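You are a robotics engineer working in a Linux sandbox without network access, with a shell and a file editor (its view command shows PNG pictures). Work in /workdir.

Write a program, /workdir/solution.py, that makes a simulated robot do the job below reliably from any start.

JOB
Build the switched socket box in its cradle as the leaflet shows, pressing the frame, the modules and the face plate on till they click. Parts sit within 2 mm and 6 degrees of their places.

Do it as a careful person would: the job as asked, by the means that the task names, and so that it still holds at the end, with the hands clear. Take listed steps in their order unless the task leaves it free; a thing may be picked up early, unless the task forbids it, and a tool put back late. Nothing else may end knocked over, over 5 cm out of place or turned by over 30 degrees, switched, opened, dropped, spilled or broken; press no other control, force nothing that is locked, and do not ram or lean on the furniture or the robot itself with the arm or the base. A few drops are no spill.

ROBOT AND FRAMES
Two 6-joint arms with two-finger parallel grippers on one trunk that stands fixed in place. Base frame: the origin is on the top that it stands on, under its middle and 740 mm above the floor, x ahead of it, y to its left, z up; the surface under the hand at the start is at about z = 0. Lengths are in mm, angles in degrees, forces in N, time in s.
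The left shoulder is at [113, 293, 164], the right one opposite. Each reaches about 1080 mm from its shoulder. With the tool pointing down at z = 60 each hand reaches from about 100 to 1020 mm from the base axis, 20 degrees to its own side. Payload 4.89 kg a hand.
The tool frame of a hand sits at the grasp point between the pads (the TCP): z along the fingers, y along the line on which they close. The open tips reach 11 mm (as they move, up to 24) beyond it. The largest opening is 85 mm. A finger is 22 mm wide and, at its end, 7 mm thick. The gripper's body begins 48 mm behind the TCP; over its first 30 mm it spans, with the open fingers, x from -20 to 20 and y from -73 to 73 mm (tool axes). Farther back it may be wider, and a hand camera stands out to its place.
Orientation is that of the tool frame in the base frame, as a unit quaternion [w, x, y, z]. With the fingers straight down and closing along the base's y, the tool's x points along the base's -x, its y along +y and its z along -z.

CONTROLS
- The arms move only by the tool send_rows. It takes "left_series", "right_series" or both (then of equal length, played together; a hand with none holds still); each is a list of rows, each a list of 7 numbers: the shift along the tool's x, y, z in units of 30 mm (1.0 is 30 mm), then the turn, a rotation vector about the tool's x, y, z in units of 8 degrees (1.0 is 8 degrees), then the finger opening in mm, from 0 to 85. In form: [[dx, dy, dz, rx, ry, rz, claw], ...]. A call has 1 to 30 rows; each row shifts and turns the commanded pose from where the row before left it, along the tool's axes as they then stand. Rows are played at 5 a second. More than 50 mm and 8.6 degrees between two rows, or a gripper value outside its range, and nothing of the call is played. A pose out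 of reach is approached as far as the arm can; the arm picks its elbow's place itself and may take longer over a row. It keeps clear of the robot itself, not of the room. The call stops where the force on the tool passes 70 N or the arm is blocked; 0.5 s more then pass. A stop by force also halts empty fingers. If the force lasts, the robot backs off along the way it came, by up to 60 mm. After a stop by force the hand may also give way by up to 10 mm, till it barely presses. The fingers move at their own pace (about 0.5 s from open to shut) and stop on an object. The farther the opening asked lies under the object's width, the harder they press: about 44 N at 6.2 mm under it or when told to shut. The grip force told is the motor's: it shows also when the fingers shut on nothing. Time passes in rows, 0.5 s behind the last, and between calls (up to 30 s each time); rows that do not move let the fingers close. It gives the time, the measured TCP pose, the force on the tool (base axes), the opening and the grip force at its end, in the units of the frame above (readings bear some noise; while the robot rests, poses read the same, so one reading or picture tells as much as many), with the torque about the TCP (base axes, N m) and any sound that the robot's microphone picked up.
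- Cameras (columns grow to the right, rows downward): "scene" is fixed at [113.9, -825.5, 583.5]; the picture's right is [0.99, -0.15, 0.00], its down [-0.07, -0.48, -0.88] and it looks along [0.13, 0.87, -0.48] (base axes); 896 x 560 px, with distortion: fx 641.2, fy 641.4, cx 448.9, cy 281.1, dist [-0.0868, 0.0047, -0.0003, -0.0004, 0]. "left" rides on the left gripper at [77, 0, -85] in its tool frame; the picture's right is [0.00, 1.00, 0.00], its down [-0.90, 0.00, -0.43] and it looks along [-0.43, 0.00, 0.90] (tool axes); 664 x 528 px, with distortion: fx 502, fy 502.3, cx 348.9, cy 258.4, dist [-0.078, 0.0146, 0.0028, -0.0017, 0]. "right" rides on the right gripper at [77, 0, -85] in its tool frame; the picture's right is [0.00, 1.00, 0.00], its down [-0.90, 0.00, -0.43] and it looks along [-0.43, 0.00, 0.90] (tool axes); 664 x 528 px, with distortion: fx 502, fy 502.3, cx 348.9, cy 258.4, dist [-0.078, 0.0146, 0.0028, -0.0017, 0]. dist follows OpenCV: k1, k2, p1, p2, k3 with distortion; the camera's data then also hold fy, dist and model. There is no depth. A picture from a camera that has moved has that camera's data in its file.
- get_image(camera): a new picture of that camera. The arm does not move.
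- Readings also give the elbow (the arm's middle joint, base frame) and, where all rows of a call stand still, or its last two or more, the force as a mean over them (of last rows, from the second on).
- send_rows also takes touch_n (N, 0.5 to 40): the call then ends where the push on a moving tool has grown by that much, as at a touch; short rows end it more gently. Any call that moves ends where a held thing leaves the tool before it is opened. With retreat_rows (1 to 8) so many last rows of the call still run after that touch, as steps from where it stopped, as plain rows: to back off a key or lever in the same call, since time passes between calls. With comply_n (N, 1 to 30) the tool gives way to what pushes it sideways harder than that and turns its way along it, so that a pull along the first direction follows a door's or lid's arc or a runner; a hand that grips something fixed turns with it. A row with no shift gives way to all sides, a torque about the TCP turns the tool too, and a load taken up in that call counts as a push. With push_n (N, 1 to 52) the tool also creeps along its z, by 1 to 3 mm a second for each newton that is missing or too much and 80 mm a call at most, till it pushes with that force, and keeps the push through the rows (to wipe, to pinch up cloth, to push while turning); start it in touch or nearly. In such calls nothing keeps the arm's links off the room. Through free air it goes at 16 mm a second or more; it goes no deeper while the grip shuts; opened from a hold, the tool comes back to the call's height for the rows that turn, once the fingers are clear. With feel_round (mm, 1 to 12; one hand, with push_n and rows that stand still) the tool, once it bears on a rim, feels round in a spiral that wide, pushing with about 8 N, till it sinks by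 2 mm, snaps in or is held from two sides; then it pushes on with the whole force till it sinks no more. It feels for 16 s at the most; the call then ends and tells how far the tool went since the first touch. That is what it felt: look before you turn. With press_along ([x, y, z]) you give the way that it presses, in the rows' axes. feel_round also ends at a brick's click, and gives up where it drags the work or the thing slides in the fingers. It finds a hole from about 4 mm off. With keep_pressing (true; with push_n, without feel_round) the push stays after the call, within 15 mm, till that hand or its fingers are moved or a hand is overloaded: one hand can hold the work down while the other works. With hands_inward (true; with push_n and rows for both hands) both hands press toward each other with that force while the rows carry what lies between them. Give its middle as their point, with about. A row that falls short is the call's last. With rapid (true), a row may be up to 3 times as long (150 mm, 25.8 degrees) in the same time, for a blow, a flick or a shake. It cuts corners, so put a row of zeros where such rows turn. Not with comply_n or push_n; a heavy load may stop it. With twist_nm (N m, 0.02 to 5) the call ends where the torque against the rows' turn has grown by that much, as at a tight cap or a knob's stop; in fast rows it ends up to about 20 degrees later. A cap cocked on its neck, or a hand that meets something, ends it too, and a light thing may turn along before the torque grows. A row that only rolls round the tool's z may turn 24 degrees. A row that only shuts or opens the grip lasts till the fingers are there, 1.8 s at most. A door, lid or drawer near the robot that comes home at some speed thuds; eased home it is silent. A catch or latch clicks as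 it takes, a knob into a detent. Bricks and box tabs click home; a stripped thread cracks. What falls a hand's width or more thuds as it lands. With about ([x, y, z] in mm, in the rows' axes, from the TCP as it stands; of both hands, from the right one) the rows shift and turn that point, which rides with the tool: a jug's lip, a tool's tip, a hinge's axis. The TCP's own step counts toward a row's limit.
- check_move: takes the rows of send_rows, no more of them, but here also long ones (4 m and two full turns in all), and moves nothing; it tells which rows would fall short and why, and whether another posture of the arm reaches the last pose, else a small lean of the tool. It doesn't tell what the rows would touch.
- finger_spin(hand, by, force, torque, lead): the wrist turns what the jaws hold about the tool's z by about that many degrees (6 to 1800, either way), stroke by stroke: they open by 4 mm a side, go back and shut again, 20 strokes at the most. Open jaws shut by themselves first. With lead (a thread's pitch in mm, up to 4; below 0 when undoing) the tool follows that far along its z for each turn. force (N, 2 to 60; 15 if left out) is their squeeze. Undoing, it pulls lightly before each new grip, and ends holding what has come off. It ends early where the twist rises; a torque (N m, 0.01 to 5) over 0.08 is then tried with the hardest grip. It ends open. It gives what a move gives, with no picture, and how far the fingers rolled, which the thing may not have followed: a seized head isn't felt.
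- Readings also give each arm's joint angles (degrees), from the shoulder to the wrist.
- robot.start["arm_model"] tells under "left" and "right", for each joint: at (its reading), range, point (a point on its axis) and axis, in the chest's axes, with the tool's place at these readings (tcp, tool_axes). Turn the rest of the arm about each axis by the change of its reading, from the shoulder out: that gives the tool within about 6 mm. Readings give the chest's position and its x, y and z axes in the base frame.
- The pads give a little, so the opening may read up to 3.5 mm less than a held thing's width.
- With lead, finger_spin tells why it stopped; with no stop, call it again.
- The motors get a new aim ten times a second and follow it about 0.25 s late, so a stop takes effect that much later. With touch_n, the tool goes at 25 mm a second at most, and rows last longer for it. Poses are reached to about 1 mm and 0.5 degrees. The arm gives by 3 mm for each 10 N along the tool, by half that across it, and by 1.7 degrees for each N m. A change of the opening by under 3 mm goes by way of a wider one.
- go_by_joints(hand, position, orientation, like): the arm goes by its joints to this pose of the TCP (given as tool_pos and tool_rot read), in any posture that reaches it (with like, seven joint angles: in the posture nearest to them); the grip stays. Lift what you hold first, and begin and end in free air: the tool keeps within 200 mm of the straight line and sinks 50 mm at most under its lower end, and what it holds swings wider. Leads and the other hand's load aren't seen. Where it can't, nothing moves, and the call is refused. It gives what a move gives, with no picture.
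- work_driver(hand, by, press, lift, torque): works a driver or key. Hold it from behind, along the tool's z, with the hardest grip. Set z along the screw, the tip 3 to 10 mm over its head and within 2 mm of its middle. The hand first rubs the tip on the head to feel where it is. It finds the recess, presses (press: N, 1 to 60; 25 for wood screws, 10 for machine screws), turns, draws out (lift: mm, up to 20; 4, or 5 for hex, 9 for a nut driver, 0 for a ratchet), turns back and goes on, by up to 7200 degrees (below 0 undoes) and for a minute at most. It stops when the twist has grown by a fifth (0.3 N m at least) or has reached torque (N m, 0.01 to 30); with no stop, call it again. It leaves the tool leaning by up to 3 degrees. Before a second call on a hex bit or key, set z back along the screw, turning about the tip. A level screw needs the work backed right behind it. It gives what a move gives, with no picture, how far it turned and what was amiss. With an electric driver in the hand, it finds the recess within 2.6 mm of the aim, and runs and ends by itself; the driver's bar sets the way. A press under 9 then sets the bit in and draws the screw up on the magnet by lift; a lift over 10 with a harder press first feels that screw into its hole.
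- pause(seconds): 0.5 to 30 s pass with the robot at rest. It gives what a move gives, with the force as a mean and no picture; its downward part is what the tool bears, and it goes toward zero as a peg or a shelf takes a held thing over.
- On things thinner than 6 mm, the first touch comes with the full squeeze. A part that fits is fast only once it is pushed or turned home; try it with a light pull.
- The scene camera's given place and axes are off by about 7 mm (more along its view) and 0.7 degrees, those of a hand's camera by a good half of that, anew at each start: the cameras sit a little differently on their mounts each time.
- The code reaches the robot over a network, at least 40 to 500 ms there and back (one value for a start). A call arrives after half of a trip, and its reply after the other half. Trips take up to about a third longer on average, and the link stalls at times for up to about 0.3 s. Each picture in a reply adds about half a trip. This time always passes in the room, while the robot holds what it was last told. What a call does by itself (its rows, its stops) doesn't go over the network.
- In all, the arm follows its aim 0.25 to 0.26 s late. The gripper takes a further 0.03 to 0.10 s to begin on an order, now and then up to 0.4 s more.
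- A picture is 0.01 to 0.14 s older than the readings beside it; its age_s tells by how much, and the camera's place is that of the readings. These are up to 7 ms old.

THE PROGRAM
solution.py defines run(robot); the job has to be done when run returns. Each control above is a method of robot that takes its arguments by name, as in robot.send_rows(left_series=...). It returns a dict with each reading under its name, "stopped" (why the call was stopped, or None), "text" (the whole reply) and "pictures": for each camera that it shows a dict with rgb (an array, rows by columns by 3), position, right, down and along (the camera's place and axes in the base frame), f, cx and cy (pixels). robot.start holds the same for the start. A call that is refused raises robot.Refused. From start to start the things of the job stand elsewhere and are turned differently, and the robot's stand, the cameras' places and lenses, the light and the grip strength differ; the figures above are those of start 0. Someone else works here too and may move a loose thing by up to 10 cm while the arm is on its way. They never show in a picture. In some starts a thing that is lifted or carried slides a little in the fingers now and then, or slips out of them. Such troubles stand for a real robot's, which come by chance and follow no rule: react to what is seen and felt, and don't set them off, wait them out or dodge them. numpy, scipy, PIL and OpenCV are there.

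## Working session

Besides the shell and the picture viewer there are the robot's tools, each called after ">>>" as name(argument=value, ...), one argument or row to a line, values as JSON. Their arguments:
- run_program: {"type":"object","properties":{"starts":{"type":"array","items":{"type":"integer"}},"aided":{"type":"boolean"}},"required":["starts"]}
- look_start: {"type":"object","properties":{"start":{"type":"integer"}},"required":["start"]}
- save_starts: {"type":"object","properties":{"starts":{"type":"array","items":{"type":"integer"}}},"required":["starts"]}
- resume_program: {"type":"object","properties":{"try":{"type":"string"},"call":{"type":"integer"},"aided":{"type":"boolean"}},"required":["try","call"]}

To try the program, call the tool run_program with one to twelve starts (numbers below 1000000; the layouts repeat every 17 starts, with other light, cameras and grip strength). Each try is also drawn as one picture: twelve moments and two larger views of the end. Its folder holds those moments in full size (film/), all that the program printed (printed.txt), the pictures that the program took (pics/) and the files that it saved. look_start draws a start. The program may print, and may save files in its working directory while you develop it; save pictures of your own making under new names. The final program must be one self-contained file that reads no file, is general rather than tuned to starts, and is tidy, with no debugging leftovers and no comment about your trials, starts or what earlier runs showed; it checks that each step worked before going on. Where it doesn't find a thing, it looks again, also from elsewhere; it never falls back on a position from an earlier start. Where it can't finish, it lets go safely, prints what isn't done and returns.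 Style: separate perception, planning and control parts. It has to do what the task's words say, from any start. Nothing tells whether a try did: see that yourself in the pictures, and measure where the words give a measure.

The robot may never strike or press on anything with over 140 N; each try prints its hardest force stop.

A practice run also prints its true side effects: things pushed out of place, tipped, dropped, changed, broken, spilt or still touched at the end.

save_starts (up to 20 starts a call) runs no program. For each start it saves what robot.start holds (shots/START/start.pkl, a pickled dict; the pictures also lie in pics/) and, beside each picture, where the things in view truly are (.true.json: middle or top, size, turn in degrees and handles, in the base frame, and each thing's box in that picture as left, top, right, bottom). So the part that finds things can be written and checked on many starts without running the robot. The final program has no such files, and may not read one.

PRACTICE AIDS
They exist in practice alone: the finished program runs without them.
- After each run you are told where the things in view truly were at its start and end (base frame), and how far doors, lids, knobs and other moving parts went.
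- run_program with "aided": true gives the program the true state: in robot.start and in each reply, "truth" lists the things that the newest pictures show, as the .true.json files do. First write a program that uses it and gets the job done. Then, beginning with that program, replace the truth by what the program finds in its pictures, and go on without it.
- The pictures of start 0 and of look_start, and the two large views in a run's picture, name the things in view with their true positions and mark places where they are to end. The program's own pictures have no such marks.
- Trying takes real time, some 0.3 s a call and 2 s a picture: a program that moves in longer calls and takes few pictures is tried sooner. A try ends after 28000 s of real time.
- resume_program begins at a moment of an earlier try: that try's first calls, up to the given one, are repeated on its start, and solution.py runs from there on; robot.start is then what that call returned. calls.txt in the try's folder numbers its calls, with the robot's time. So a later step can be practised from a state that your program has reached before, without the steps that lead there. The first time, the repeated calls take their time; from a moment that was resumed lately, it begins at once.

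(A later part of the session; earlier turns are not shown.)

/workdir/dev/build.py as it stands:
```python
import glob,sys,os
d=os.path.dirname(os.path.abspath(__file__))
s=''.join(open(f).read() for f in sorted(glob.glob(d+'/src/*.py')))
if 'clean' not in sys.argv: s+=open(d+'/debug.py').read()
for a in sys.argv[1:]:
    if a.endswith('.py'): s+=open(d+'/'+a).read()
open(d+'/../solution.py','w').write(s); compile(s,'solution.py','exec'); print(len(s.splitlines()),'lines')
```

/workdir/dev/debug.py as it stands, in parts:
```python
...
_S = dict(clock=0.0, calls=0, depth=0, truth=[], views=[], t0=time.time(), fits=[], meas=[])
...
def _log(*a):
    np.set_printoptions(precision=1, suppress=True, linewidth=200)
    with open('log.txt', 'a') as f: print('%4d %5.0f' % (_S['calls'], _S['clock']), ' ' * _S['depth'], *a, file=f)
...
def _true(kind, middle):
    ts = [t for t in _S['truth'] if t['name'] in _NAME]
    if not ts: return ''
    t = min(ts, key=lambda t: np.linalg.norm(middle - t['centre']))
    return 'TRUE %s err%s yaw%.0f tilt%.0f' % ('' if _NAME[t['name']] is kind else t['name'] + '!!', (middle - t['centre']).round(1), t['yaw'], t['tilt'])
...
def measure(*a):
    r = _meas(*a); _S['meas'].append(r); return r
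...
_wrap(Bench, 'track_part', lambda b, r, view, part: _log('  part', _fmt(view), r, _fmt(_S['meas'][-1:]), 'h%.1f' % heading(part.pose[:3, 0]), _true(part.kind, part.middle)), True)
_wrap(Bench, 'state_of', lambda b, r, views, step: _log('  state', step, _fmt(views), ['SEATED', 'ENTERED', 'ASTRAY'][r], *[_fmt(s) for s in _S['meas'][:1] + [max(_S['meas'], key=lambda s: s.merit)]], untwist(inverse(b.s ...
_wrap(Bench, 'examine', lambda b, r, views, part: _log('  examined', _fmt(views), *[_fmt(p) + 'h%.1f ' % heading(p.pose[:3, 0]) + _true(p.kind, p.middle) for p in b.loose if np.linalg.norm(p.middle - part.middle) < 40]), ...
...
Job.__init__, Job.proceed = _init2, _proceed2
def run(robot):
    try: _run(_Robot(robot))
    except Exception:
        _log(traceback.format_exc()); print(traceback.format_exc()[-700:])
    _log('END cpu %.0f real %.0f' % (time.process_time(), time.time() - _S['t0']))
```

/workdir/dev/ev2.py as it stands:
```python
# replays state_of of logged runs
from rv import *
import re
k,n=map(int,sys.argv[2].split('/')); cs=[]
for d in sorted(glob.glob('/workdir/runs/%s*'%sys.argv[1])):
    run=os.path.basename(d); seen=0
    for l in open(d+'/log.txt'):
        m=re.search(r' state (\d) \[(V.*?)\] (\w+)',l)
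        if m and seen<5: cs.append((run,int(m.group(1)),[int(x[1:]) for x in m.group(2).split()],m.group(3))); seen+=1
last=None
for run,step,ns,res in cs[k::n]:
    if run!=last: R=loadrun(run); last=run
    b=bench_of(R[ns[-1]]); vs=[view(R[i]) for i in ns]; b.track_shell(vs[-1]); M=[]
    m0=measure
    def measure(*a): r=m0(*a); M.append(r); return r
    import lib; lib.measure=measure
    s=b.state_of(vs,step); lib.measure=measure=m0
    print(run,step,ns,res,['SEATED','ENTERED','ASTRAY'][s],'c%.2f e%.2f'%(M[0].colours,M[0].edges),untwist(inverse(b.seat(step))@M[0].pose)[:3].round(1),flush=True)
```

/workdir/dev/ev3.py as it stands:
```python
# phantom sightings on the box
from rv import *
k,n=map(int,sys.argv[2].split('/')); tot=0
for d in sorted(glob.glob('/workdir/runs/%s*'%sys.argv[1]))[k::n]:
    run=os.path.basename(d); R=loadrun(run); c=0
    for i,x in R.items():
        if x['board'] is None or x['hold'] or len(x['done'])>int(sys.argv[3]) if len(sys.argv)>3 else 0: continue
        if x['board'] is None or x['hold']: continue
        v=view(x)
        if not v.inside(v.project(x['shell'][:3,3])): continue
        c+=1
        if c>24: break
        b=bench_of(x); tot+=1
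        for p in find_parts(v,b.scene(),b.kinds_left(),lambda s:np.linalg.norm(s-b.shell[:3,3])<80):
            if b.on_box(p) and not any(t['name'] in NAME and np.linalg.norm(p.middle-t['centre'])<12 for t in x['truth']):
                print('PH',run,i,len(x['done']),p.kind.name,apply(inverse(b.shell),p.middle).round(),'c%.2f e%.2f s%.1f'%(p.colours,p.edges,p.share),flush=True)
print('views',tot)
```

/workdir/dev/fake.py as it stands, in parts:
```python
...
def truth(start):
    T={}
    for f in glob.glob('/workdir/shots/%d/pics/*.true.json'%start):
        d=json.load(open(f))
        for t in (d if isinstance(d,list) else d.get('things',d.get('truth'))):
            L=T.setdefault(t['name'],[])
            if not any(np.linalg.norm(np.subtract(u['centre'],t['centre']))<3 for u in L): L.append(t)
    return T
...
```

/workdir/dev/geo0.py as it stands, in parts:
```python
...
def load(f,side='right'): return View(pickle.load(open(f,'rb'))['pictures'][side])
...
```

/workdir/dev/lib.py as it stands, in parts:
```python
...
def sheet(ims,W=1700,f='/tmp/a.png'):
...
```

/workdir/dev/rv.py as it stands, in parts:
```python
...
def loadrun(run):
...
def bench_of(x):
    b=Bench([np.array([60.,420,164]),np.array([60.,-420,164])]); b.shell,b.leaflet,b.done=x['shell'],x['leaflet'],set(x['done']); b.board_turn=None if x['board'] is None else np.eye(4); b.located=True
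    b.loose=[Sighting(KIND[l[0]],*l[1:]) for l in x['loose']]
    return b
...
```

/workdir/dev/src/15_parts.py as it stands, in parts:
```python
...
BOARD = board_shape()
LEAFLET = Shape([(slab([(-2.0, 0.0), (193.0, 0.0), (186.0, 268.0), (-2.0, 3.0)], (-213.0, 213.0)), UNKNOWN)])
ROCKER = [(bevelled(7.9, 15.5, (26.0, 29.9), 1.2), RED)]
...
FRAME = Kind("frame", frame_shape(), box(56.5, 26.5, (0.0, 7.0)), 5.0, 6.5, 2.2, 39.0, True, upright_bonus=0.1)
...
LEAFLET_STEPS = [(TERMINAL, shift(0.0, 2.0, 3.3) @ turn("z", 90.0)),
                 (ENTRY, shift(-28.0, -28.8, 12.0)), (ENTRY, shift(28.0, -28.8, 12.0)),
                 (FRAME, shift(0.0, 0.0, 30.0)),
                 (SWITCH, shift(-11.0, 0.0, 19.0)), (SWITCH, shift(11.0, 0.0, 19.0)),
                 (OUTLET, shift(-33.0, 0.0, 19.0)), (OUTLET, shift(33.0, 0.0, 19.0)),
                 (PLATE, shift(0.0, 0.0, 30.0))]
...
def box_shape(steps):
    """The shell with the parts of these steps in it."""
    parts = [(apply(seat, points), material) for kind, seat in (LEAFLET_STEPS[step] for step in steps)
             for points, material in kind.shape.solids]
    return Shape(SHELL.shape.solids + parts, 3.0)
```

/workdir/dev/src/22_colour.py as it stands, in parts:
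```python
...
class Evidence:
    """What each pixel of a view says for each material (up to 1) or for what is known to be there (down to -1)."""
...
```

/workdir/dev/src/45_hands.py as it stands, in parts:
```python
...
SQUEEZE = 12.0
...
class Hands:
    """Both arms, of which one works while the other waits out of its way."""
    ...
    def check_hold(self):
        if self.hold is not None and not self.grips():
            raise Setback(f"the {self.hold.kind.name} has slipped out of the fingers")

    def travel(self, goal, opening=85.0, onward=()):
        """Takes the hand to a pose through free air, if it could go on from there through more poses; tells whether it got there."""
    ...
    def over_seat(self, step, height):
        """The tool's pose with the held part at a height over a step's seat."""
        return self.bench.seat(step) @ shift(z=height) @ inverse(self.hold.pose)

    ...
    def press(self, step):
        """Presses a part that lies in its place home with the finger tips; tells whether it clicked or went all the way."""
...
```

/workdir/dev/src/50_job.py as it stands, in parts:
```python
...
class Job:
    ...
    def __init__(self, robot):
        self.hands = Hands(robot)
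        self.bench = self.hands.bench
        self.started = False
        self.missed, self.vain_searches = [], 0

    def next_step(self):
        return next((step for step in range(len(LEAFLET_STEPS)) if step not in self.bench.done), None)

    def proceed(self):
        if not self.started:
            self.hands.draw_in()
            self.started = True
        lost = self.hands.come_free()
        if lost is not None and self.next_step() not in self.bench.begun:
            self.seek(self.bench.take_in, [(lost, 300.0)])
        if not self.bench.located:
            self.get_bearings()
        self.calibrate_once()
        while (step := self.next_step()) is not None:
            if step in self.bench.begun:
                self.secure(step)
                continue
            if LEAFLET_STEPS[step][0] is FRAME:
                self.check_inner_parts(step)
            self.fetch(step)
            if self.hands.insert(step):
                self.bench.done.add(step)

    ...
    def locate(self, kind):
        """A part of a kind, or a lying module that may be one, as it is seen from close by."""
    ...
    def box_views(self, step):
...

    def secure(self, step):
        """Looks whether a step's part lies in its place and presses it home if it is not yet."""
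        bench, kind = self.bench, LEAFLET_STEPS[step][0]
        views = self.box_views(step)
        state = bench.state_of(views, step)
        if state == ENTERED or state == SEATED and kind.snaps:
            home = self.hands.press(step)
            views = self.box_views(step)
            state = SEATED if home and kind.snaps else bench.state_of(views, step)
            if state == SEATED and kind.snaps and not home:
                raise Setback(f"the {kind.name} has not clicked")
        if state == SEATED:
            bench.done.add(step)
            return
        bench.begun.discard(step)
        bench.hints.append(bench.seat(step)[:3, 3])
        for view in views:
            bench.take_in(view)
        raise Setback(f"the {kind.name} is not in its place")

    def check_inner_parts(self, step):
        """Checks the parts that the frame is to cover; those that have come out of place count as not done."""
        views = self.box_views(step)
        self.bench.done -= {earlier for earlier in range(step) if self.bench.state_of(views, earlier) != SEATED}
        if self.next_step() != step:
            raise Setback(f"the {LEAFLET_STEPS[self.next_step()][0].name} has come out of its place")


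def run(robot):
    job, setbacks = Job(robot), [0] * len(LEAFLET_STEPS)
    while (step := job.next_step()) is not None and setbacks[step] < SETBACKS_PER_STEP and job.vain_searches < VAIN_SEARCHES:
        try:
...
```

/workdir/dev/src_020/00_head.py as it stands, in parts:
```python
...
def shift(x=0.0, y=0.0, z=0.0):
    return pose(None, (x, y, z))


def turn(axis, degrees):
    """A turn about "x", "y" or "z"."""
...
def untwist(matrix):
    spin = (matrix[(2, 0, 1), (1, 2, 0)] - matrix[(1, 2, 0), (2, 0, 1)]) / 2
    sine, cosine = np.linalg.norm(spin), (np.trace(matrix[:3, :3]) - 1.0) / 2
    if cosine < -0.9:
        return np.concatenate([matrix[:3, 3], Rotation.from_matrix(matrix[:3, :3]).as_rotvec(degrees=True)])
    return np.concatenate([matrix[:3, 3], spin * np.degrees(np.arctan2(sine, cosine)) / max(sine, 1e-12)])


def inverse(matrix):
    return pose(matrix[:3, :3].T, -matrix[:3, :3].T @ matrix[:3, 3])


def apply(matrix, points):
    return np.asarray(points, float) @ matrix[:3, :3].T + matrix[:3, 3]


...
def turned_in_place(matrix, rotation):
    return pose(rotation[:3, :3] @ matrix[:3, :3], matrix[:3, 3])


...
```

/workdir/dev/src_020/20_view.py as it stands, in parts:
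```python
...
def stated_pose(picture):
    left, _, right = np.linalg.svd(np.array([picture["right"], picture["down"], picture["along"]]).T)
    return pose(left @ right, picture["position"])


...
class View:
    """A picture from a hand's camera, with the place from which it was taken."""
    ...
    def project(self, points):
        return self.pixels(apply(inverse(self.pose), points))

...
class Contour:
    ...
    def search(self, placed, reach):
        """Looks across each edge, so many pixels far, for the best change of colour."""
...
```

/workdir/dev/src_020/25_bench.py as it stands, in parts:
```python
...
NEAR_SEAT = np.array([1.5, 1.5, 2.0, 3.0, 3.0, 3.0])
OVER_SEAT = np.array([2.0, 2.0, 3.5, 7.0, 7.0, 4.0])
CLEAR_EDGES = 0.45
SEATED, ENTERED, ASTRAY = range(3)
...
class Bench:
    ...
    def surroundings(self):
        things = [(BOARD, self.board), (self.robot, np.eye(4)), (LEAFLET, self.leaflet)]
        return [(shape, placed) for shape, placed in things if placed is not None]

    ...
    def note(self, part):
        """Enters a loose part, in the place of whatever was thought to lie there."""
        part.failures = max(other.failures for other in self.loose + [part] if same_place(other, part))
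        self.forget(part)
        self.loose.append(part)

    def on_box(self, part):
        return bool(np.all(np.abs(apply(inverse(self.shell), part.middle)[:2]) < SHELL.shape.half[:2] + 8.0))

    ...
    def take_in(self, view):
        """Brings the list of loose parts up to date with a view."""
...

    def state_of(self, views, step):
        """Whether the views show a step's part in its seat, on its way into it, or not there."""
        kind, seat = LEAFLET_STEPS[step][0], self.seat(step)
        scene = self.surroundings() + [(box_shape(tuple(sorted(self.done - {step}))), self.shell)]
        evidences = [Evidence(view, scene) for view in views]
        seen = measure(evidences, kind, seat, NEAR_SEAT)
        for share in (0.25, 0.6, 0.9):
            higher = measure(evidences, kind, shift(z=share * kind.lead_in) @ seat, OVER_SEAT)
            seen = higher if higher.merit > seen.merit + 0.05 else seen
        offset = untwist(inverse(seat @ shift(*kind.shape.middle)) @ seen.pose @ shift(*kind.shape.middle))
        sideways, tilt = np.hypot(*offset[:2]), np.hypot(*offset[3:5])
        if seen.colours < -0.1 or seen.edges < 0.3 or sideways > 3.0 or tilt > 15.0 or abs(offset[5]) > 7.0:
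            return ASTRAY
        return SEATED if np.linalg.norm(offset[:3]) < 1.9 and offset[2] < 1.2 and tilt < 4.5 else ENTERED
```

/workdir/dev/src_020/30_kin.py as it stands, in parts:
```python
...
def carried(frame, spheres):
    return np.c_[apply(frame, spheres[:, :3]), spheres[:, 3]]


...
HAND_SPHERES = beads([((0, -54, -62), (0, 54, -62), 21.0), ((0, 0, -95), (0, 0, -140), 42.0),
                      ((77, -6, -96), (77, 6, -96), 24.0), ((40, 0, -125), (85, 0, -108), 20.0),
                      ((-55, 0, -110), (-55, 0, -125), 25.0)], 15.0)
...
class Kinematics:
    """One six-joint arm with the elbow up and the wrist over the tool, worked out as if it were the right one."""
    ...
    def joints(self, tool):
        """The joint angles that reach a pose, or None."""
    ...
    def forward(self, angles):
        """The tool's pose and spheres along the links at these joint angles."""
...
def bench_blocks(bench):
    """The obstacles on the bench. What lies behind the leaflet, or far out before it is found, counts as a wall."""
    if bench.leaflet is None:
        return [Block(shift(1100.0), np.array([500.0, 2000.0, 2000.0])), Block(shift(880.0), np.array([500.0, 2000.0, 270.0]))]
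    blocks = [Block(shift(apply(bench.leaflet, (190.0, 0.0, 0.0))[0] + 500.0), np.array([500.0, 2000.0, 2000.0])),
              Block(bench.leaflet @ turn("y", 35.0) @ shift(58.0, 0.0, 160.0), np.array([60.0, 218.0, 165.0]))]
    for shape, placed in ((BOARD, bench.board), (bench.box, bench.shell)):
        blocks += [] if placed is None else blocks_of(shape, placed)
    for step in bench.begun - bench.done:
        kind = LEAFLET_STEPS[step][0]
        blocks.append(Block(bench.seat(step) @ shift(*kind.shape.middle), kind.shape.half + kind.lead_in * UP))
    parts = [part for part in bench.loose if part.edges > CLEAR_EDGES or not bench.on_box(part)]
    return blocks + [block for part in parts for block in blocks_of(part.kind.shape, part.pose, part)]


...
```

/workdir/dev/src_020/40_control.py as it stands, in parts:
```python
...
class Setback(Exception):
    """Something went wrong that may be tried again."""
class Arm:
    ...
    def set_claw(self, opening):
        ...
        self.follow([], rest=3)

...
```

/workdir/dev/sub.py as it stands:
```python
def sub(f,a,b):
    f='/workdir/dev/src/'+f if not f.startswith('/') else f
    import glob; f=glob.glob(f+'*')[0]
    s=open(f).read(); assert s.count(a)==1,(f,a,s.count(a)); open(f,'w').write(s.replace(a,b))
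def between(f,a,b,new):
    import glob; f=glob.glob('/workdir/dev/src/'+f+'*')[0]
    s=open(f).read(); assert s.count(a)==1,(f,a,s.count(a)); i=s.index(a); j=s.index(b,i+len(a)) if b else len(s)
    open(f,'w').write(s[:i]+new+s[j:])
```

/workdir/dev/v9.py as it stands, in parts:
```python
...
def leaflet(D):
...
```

```bash
cd /workdir/dev; cat fake.py | head -50; python3 - <<'E'
from rv import *
R=loadrun('022_start112'); x=R[100]; b=bench_of(x)
st=pickle.load(open('/workdir/shots/10/start.pkl','rb'))
K=Kinematics(st['arm_model']['right'],np.array(st['chest position']))
for dz in (0,-10.5):
  T=shift(z=dz)@x['tool']; a=K.joints(T); print(a); t,L=K.forward(a)
  P=inverse(b.leaflet@turn('y',35.)); q=apply(P,L[:,:3])
  for i in range(4,8): 
    m=K.link_index==i; j=np.argmax(q[m,0]+L[m,3]); print(i,(-q[m,0]-L[m,3]).min().round(),q[m][j].round(),L[m][j].round())
  H=carried(T,HAND_SPHERES); print('hand',(-apply(P,H[:,:3])[:,0]-H[:,3]).min())
print(st['arm_model']['right'])
E
```

```text
from rv import *
import json
class Fake:
    """kinematics only"""
    class Refused(Exception): pass
    def __init__(s,start):
        s.start=pickle.load(open('/workdir/shots/%d/start.pkl'%start,'rb')); s.calls=0; s.rows=0
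        s.state={k:v for k,v in s.start.items() if k!='pictures'}
        s.kin={k:Kinematics(s.start['arm_model'][k],np.array(s.start['chest position'])) for k in ('left','right')}
        s.tool={}
        for k in s.kin:
            w,x,y,z=s.start[k+'_tool_rot']; s.tool[k]=pose(Rotation.from_quat((x,y,z,w)).as_matrix(),s.start[k+'_tool_pos'])
    def send_rows(s,**kw):
        s.calls+=1
        for k in s.kin:
            for r in kw.get(k+'_series',[]):
                s.rows+=1
                s.tool[k]=s.tool[k]@twist(np.r_[np.array(r[:3])*30,np.array(r[3:6])*8]); s.state[k+'_opening']=r[6]
            x,y,z,w=Rotation.from_matrix(s.tool[k][:3,:3]).as_quat(); s.state[k+'_tool_rot']=[w,x,y,z]; s.state[k+'_tool_pos']=s.tool[k][:3,3]
            j=s.kin[k].joints(s.tool[k])
            if j is not None: s.state[k+'_joint angles']=np.insert(j,2,0)
        return dict(s.state,stopped=None,text='')
    def check_move(s,**kw): return dict(text='ok')
    def get_image(s,camera): return dict(pictures=s.start['pictures'])
def truth(start):
    T={}
    for f in glob.glob('/workdir/shots/%d/pics/*.true.json'%start):
        d=json.load(open(f))
        for t in (d if isinstance(d,list) else d.get('things',d.get('truth'))):
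            L=T.setdefault(t['name'],[])
            if not any(np.linalg.norm(np.subtract(u['centre'],t['centre']))<3 for u in L): L.append(t)
    return T
def setup(start):
    r=Fake(start); j=Job(r); T=truth(start); b=j.bench; j.hands.draw_in()
    c=T['socket back shell'][0]['centre'] if 'socket back shell' in T else np.round((np.array(T['grey mounting frame'][0]['centre'])-(25,190,0)-(230,-125,0))/50)*50+(185,-125,0); b.shell=shift(c[0],c[1],9)@turn('z',-90); b.board_turn=np.eye(4); b.located=True
    t=T.get('socket leaflet',[dict(centre=np.array(c)+(330,0,0),yaw=-90)])[0]; b.leaflet=shift(*t['centre'][:2],0)@turn('z',t['yaw']+90)@shift(-97)
    b.loose=[Sighting(NAME[n],truepose(t),.9,.9,1,200,True) for n in NAME for t in T.get(n,[])]
    return r,j,T
def restore(run,n):
    R=loadrun(run); x=R[n]; start=int(run.split('start')[1])%17
    r=Fake(start); j=Job(r); h=j.hands
    if h.arm.side!=x['side']: h.arm,h.other=h.other,h.arm
    for a,t in ((h.arm,x['tool']),(h.other,h.other.kinematics.forward(PARKED)[0])):
        r.tool[a.side]=t; a.read(r.send_rows()); a.aim=a.tool; a.mount=x['mount']; a.calibrated=True
    b=bench_of(x); j.bench.__dict__.update({k:getattr(b,k) for k in ('shell','board_turn','leaflet','done','loose','located')})
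    return r,j,R
[41.14 38.74 89.31 69.37 97.54 -4.51]
4 39.0 [-83. -25. 252.] [488. -37. 254.  44.]
5 27.0 [-72. -39. 260.] [501. -52. 254.  45.]
6 28.0 [-73. 104. 155.] [444.  93. 169.  45.]
7 25.0 [-70. 117. 170.] [455. 106. 179.  45.]
hand 22.741880597860472
[41.14 39.62 89.62 70.56 97.54 -4.51]
4 33.0 [-77. -25. 244.] [488. -37. 244.  44.]
5 21.0 [-66. -39. 251.] [501. -52. 244.  45.]
6 22.0 [-67. 104. 146.] [444.  93. 158.  45.]
7 19.0 [-64. 117. 161.] [455. 106. 168.  45.]
hand 16.71932801617453
{'at': [9.49, 0.2, 0.0, 97.11, 97.31, 90.0, 9.49], 'range': [[-170.0, 170.0], [-95.0, 112.0], [0.0, 0.0], [2.0, 164.0], [-66.0, 273.0], [-170.0, 170.0], [-175.0, 175.0]], 'point': [[60.0, -420.0, 0.0], [37.2, -283.9, 0.0], [37.2, -283.9, 0.0], [60.3, -412.8, 425.0], [443.8, -348.7, 375.1], [422.9, -223.5, 375.1], [521.5, -207.0, 275.1]], 'axis': [[0.0, 0.0, 1.0], [-0.1649, 0.9863, 0.0], [0.0, 0.0, 0.0], [-0.1649, 0.9863, 0.0], [0.1649, -0.9863, 0.0], [-0.9863, -0.1649, 0.0001], [-0.0001, 0.0, -1.0]], 'slides': [False, False, False, False, False, False, False], 'tcp': [521.5, -207.0, 133.1], 'tool_axes': [[-1.0, 0.0, 0.0001], [0.0, 1.0, 0.0], [-0.0001, 0.0, -1.0]]}
```

View /workdir/runs/022_start112/film/05_149s.png

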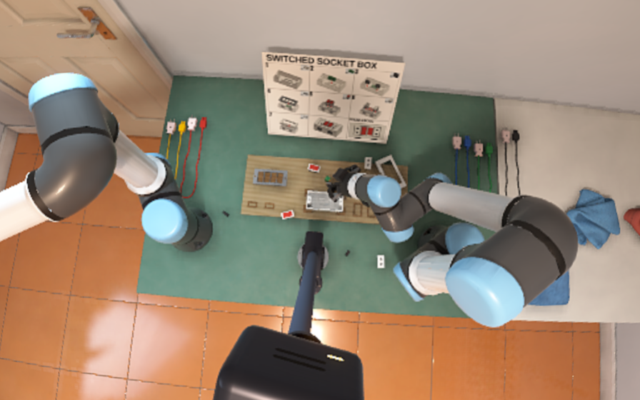

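```bash
cd /workdir/dev; cat > lf.py <<'E'
from fake import *
ims=[]
for s in (0,10,3,7):
    st=pickle.load(open('/workdir/shots/%d/start.pkl'%s,'rb')); T=truth(s); t=T['socket leaflet'][0]
    Lf=shift(*t['centre'][:2],0)@turn('z',t['yaw']+90)@shift(-97)
    pic=st['pictures']['scene']; v=View(pic,np.eye(4),stated_pose(pic),85); im=pic['rgb'][...,:3].copy()
    for top,col in (((186,266),(255,0,0)),((134,265),(0,0,255))):
        P=apply(Lf,[(0,-210,0),(0,210,0),(top[0],210,top[1]),(top[0],-210,top[1])]); px=v.project(P)
        cv2.polylines(im,[px.round().astype(np.int32)],True,col,1)
    lo=np.maximum(px.min(0)-60,0).astype(int); hi=(px.max(0)+60).astype(int); c=im[lo[1]:hi[1],lo[0]:hi[0]]
    if c.size: ims.append(cv2.resize(c,None,fx=450/c.shape[0],fy=450/c.shape[0]))
sheet(ims,W=1400)
E
python3 lf.py
```

```text
(no output)
```

View /tmp/a.png

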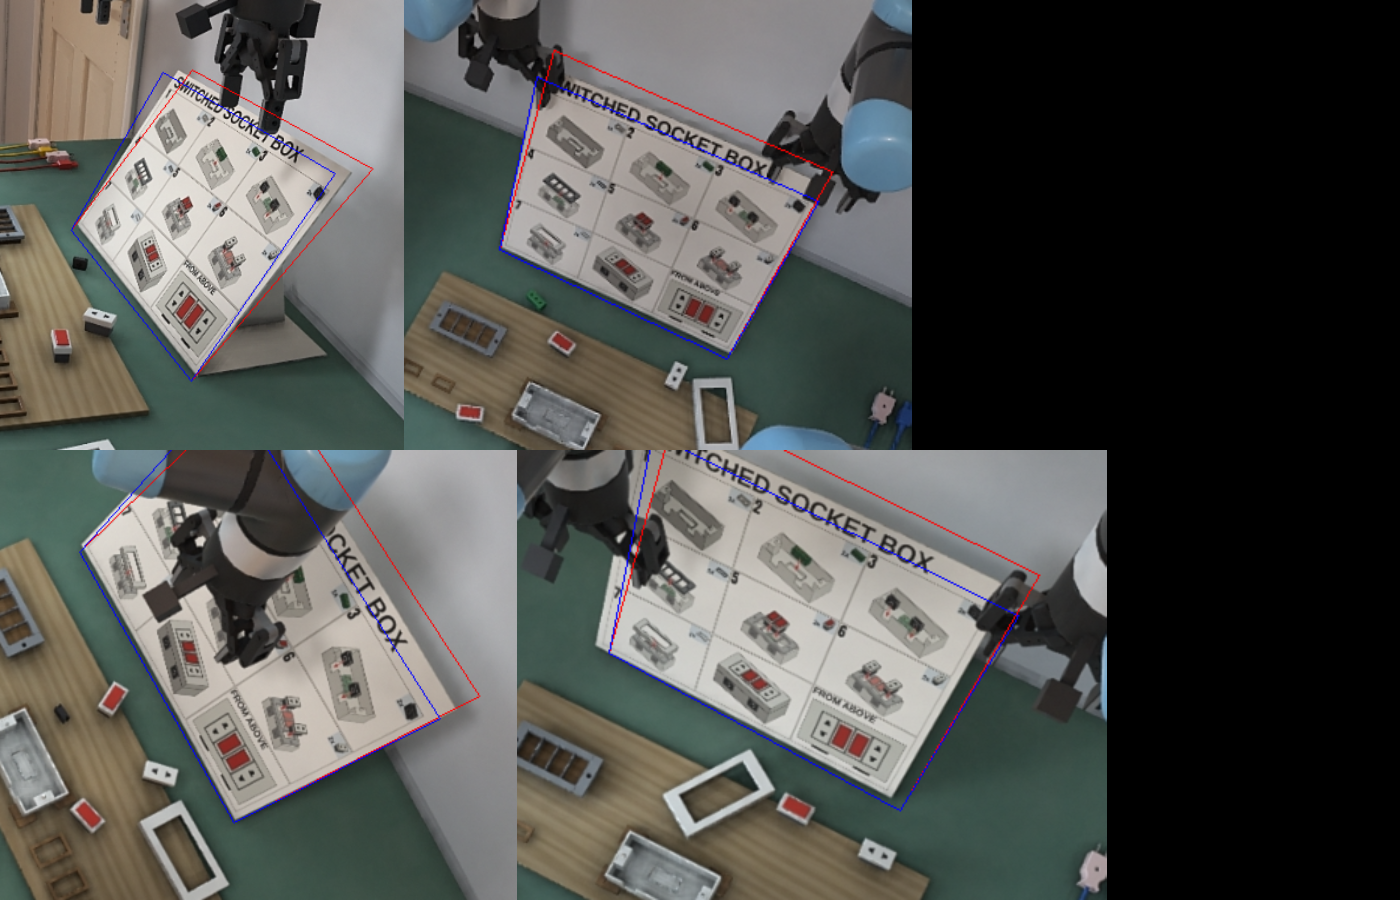

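```bash
cd /workdir/dev; python3 - <<'E'
from sub import *
sub('15','(193.0, 0.0), (186.0, 268.0), (-2.0, 3.0)]','(193.0, 0.0), (160.0, 266.0), (150.0, 268.0), (-2.0, 3.0)]')
sub('30','bench.leaflet @ turn("y", 35.0) @ shift(58.0, 0.0, 160.0), np.array([60.0, 218.0, 165.0])','bench.leaflet @ turn("y", 29.0) @ shift(56.0, 0.0, 152.0), np.array([60.0, 218.0, 160.0])')
E
cat > st.py <<'E'
import glob,re,sys,collections
for pre in sys.argv[1:]:
    C=collections.defaultdict(list)
    for f in sorted(glob.glob('/workdir/runs/%s*/log.txt'%pre)):
        step=None
        for l in open(f):
            m=re.search(r' insert (\d)',l)
            if m: step=int(m.group(1)); n=0
            if 'lined' in l: n+=1
            if 'inserted' in l: C[step].append((n,f.split('/')[3][9:]))
    print(pre,{k:(len(v),[x for x in v if x[0]>1]) for k,v in sorted(C.items())})
E
python3 st.py 013 017 021 022; for r in 017 022; do grep -h -B3 "lined" ../runs/${r}_*/log.txt | grep -A3 "hold.* pitch" | awk '/hold/{h=$0} /lined/{ if ($0 ~ / 2[12]\.[0-9] /) print h}' | grep "in tool \[[- 0-9.]* 2[3-9]\.[0-9 ]\]" | grep -o "err\[[^]]*\]" | tr -d 'er[]' | awk '{a+=$1;b+=$2;c+=$3;aa+=$1*$1;bb+=$2*$2}END{print NR,a/NR,b/NR,c/NR,sqrt(aa/NR),sqrt(bb/NR)}'; done; grep "cal " ../runs/022_start205/log.txt | cut -c1-250
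```

```text
013 {0: (12, [(2, '102'), (2, '108')]), 1: (12, [(2, '102'), (8, '103'), (6, '105'), (2, '108'), (4, '118')]), 2: (11, [(2, '102'), (2, '103'), (5, '104'), (5, '106'), (5, '111'), (3, '112'), (5, '113'), (2, '117'), (2, '118')]), 3: (11, [(2, '118')]), 4: (10, [(3, '103'), (3, '118')]), 5: (9, [(2, '104'), (2, '106'), (2, '117')]), 6: (8, [(3, '118')]), 7: (7, [(3, '102'), (2, '107'), (2, '117')]), 8: (7, [])}
017 {0: (12, [(2, '108')]), 1: (11, [(2, '108'), (2, '110'), (2, '113'), (2, '116'), (2, '122')]), 2: (10, [(2, '106'), (2, '110'), (2, '113'), (2, '119'), (2, '122')]), 3: (10, []), 4: (10, [(2, '108'), (2, '122')]), 5: (10, [(2, '122')]), 6: (10, [(2, '110')]), 7: (10, [(2, '103')]), 8: (10, [(2, '103'), (2, '108'), (2, '119')])}
021 {0: (9, []), 1: (9, [(2, '141'), (2, '143'), (2, '144'), (2, '150'), (2, '151'), (2, '152')]), 2: (5, [(2, '138'), (2, '139'), (2, '141')])}
022 {0: (12, []), 1: (12, [(2, '105'), (2, '116'), (2, '204'), (2, '205'), (2, '214'), (2, '219')]), 2: (12, [(2, '105'), (2, '204'), (2, '205'), (2, '213'), (2, '214'), (2, '219')]), 3: (11, []), 4: (11, [(2, '204'), (2, '220')]), 5: (11, [(2, '205'), (2, '219')]), 6: (11, [(2, '214')]), 7: (11, [(2, '112'), (2, '204')]), 8: (11, [(2, '219')])}
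61 -0.0327869 0.0278689 -0.0803279 0.362143 0.509419
67 0.0268657 0.165672 0.10597 0.361589 0.574196
  29    38     cal [V14 V17 V20 V23 V26 V29] P[234.8  25.2   9. ] z[-0. -0.  1.] h-90.4 P[ 77.2  -2.7 -79.6] z[-0.4  0.   0.9] h90.0 [81. 91. 84. 78. 87. 78. 66. 76. 70. 49. 74. 63.]
 294   486      cal [V285 V288 V291 V294] P[239.5  22.2   9. ] z[0. 0. 1.] h-89.9 P[ 82.5  -4.1 -86.5] z[-0.4 -0.   0.9] h89.9 [60. 64. 58. 55.]
```

```bash
cd /workdir/dev; python3 - <<'E'
from sub import *
between('25','    def state_of(self, views, step):',None,'''    def state_of(self, views, step):
        """Whether the views show a step's part in its seat, on its way into it, or not there; and the best sighting of it."""
        kind, seat = LEAFLET_STEPS[step][0], self.seat(step)
        scene = self.surroundings() + [(box_shape(tuple(sorted(self.done - {step}))), self.shell)]
        evidences = [Evidence(view, scene) for view in views]
        seen = measure(evidences, kind, seat, NEAR_SEAT)
        for share in (0.25, 0.6, 0.9):
            higher = measure(evidences, kind, shift(z=share * kind.lead_in) @ seat, OVER_SEAT)
            seen = higher if higher.merit > seen.merit + 0.05 else seen
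        offset = untwist(inverse(seat @ shift(*kind.shape.middle)) @ seen.pose @ shift(*kind.shape.middle))
        sideways, tilt = np.hypot(*offset[:2]), np.hypot(*offset[3:5])
        if seen.colours < -0.1 or seen.edges < 0.3 or sideways > 3.0 or tilt > 15.0 or abs(offset[5]) > 7.0:
            return ASTRAY, seen
        return SEATED if np.linalg.norm(offset[:3]) < 1.9 and offset[2] < 1.2 and tilt < 4.5 else ENTERED, seen
''')
between('50','    def secure(self, step):','def run(robot)','''    def secure(self, step):
        """Looks whether a step's part lies in its place and presses it home if it is not yet. If it is not, it counts as loose."""
        bench, kind = self.bench, LEAFLET_STEPS[step][0]
        views = self.box_views(step)
        state, seen = bench.state_of(views, step)
        if state == ENTERED or state == SEATED and kind.snaps:
            home = self.hands.press(step)
            views = self.box_views(step)
            state, seen = (SEATED, None) if home and kind.snaps else bench.state_of(views, step)
            if state == SEATED and kind.snaps and not home:
                raise Setback(f"the {kind.name} has not clicked")
        if state == SEATED:
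            bench.done.add(step)
            return
        bench.begun.discard(step)
        bench.hints.append(bench.seat(step)[:3, 3])
        for view in views:
            bench.take_in(view)
        if seen.colours > 0.1 and seen.edges > CLEAR_EDGES:
            bench.note(replace(seen, inspected=True))
        raise Setback(f"the {kind.name} is not in its place")

    def check_inner_parts(self, step):
        """Checks the parts that the frame is to cover; those that have come out of place count as not done."""
        views = self.box_views(step)
        self.bench.done -= {earlier for earlier in range(step) if self.bench.state_of(views, earlier)[0] != SEATED}
        if self.next_step() != step:
            raise Setback(f"the {LEAFLET_STEPS[self.next_step()][0].name} has come out of its place")


''')
sub('50','''            if LEAFLET_STEPS[step][0] is FRAME:
                self.check_inner_parts(step)
''','''            if LEAFLET_STEPS[step][0] is FRAME and not self.bench.on_box(self.locate(FRAME)):
                self.check_inner_parts(step)
''')
sub('/workdir/dev/debug.py',"['SEATED', 'ENTERED', 'ASTRAY'][r]","['SEATED', 'ENTERED', 'ASTRAY'][r[0]]")
sub('/workdir/dev/debug.py',"untwist(inverse(b.seat(step)) @ _S['meas'][0].pose))","untwist(inverse(b.seat(step)) @ r[1].pose), _true(r[1].kind, r[1].middle))")
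E
grep -n state_of ev2.py ev3.py
```

```text
ev2.py:1:# replays state_of of logged runs
ev2.py:17:    s=b.state_of(vs,step); lib.measure=measure=m0
```

```bash
cd /workdir/dev; python3 - <<'E'
from sub import *
sub('50','''            if LEAFLET_STEPS[step][0] is FRAME and not self.bench.on_box(self.locate(FRAME)):
                self.check_inner_parts(step)
''','''            if LEAFLET_STEPS[step][0] is FRAME and not self.inside_checked:
                self.check_inner_parts(step)
''')
sub('50','        self.started = False\n','        self.started = self.inside_checked = False\n')
sub('50','''has come out of its place")
''','''has come out of its place")
        self.inside_checked = True
''')
sub('/workdir/dev/ev2.py','s=b.state_of(vs,step);','s=b.state_of(vs,step)[0];')
E
cat > xdrop2.py <<'E'


# ---- practice experiment: lets the upper parts go over the box to exercise the recovery
_ins, _dropped = Hands.insert, set()
SETBACKS_PER_STEP = 6
def _insert(self, step):
    rng = np.random.default_rng(int(abs(self.bench.shell[0, 3]) * 1000) + step)
    if step in (3, 4, 6, 7, 8) and step not in _dropped:
        _dropped.add(step)
        kind = LEAFLET_STEPS[step][0]
        for _ in range(10):
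            far = rng.choice([1.5, 6.0, 25.0])
            off = np.r_[rng.uniform(-far, far, 2), kind.lead_in + rng.uniform(12, 30)]
            goal = shift(*off) @ turned_in_place(self.over_seat(step, 0.0), turn('z', rng.uniform(-far, far)))
            if self.travel(goal): break
        _log('DROP', step, off)
        self.arm.set_claw(self.hold.width + 10); self.arm.set_claw(self.hold.width - SQUEEZE)
        if far < 5: self.bench.begun.add(step)
        self.check_hold()
    return _ins(self, step)
Hands.insert = _insert
E
python3 build.py xdrop2.py
```

```text
2312 lines
```

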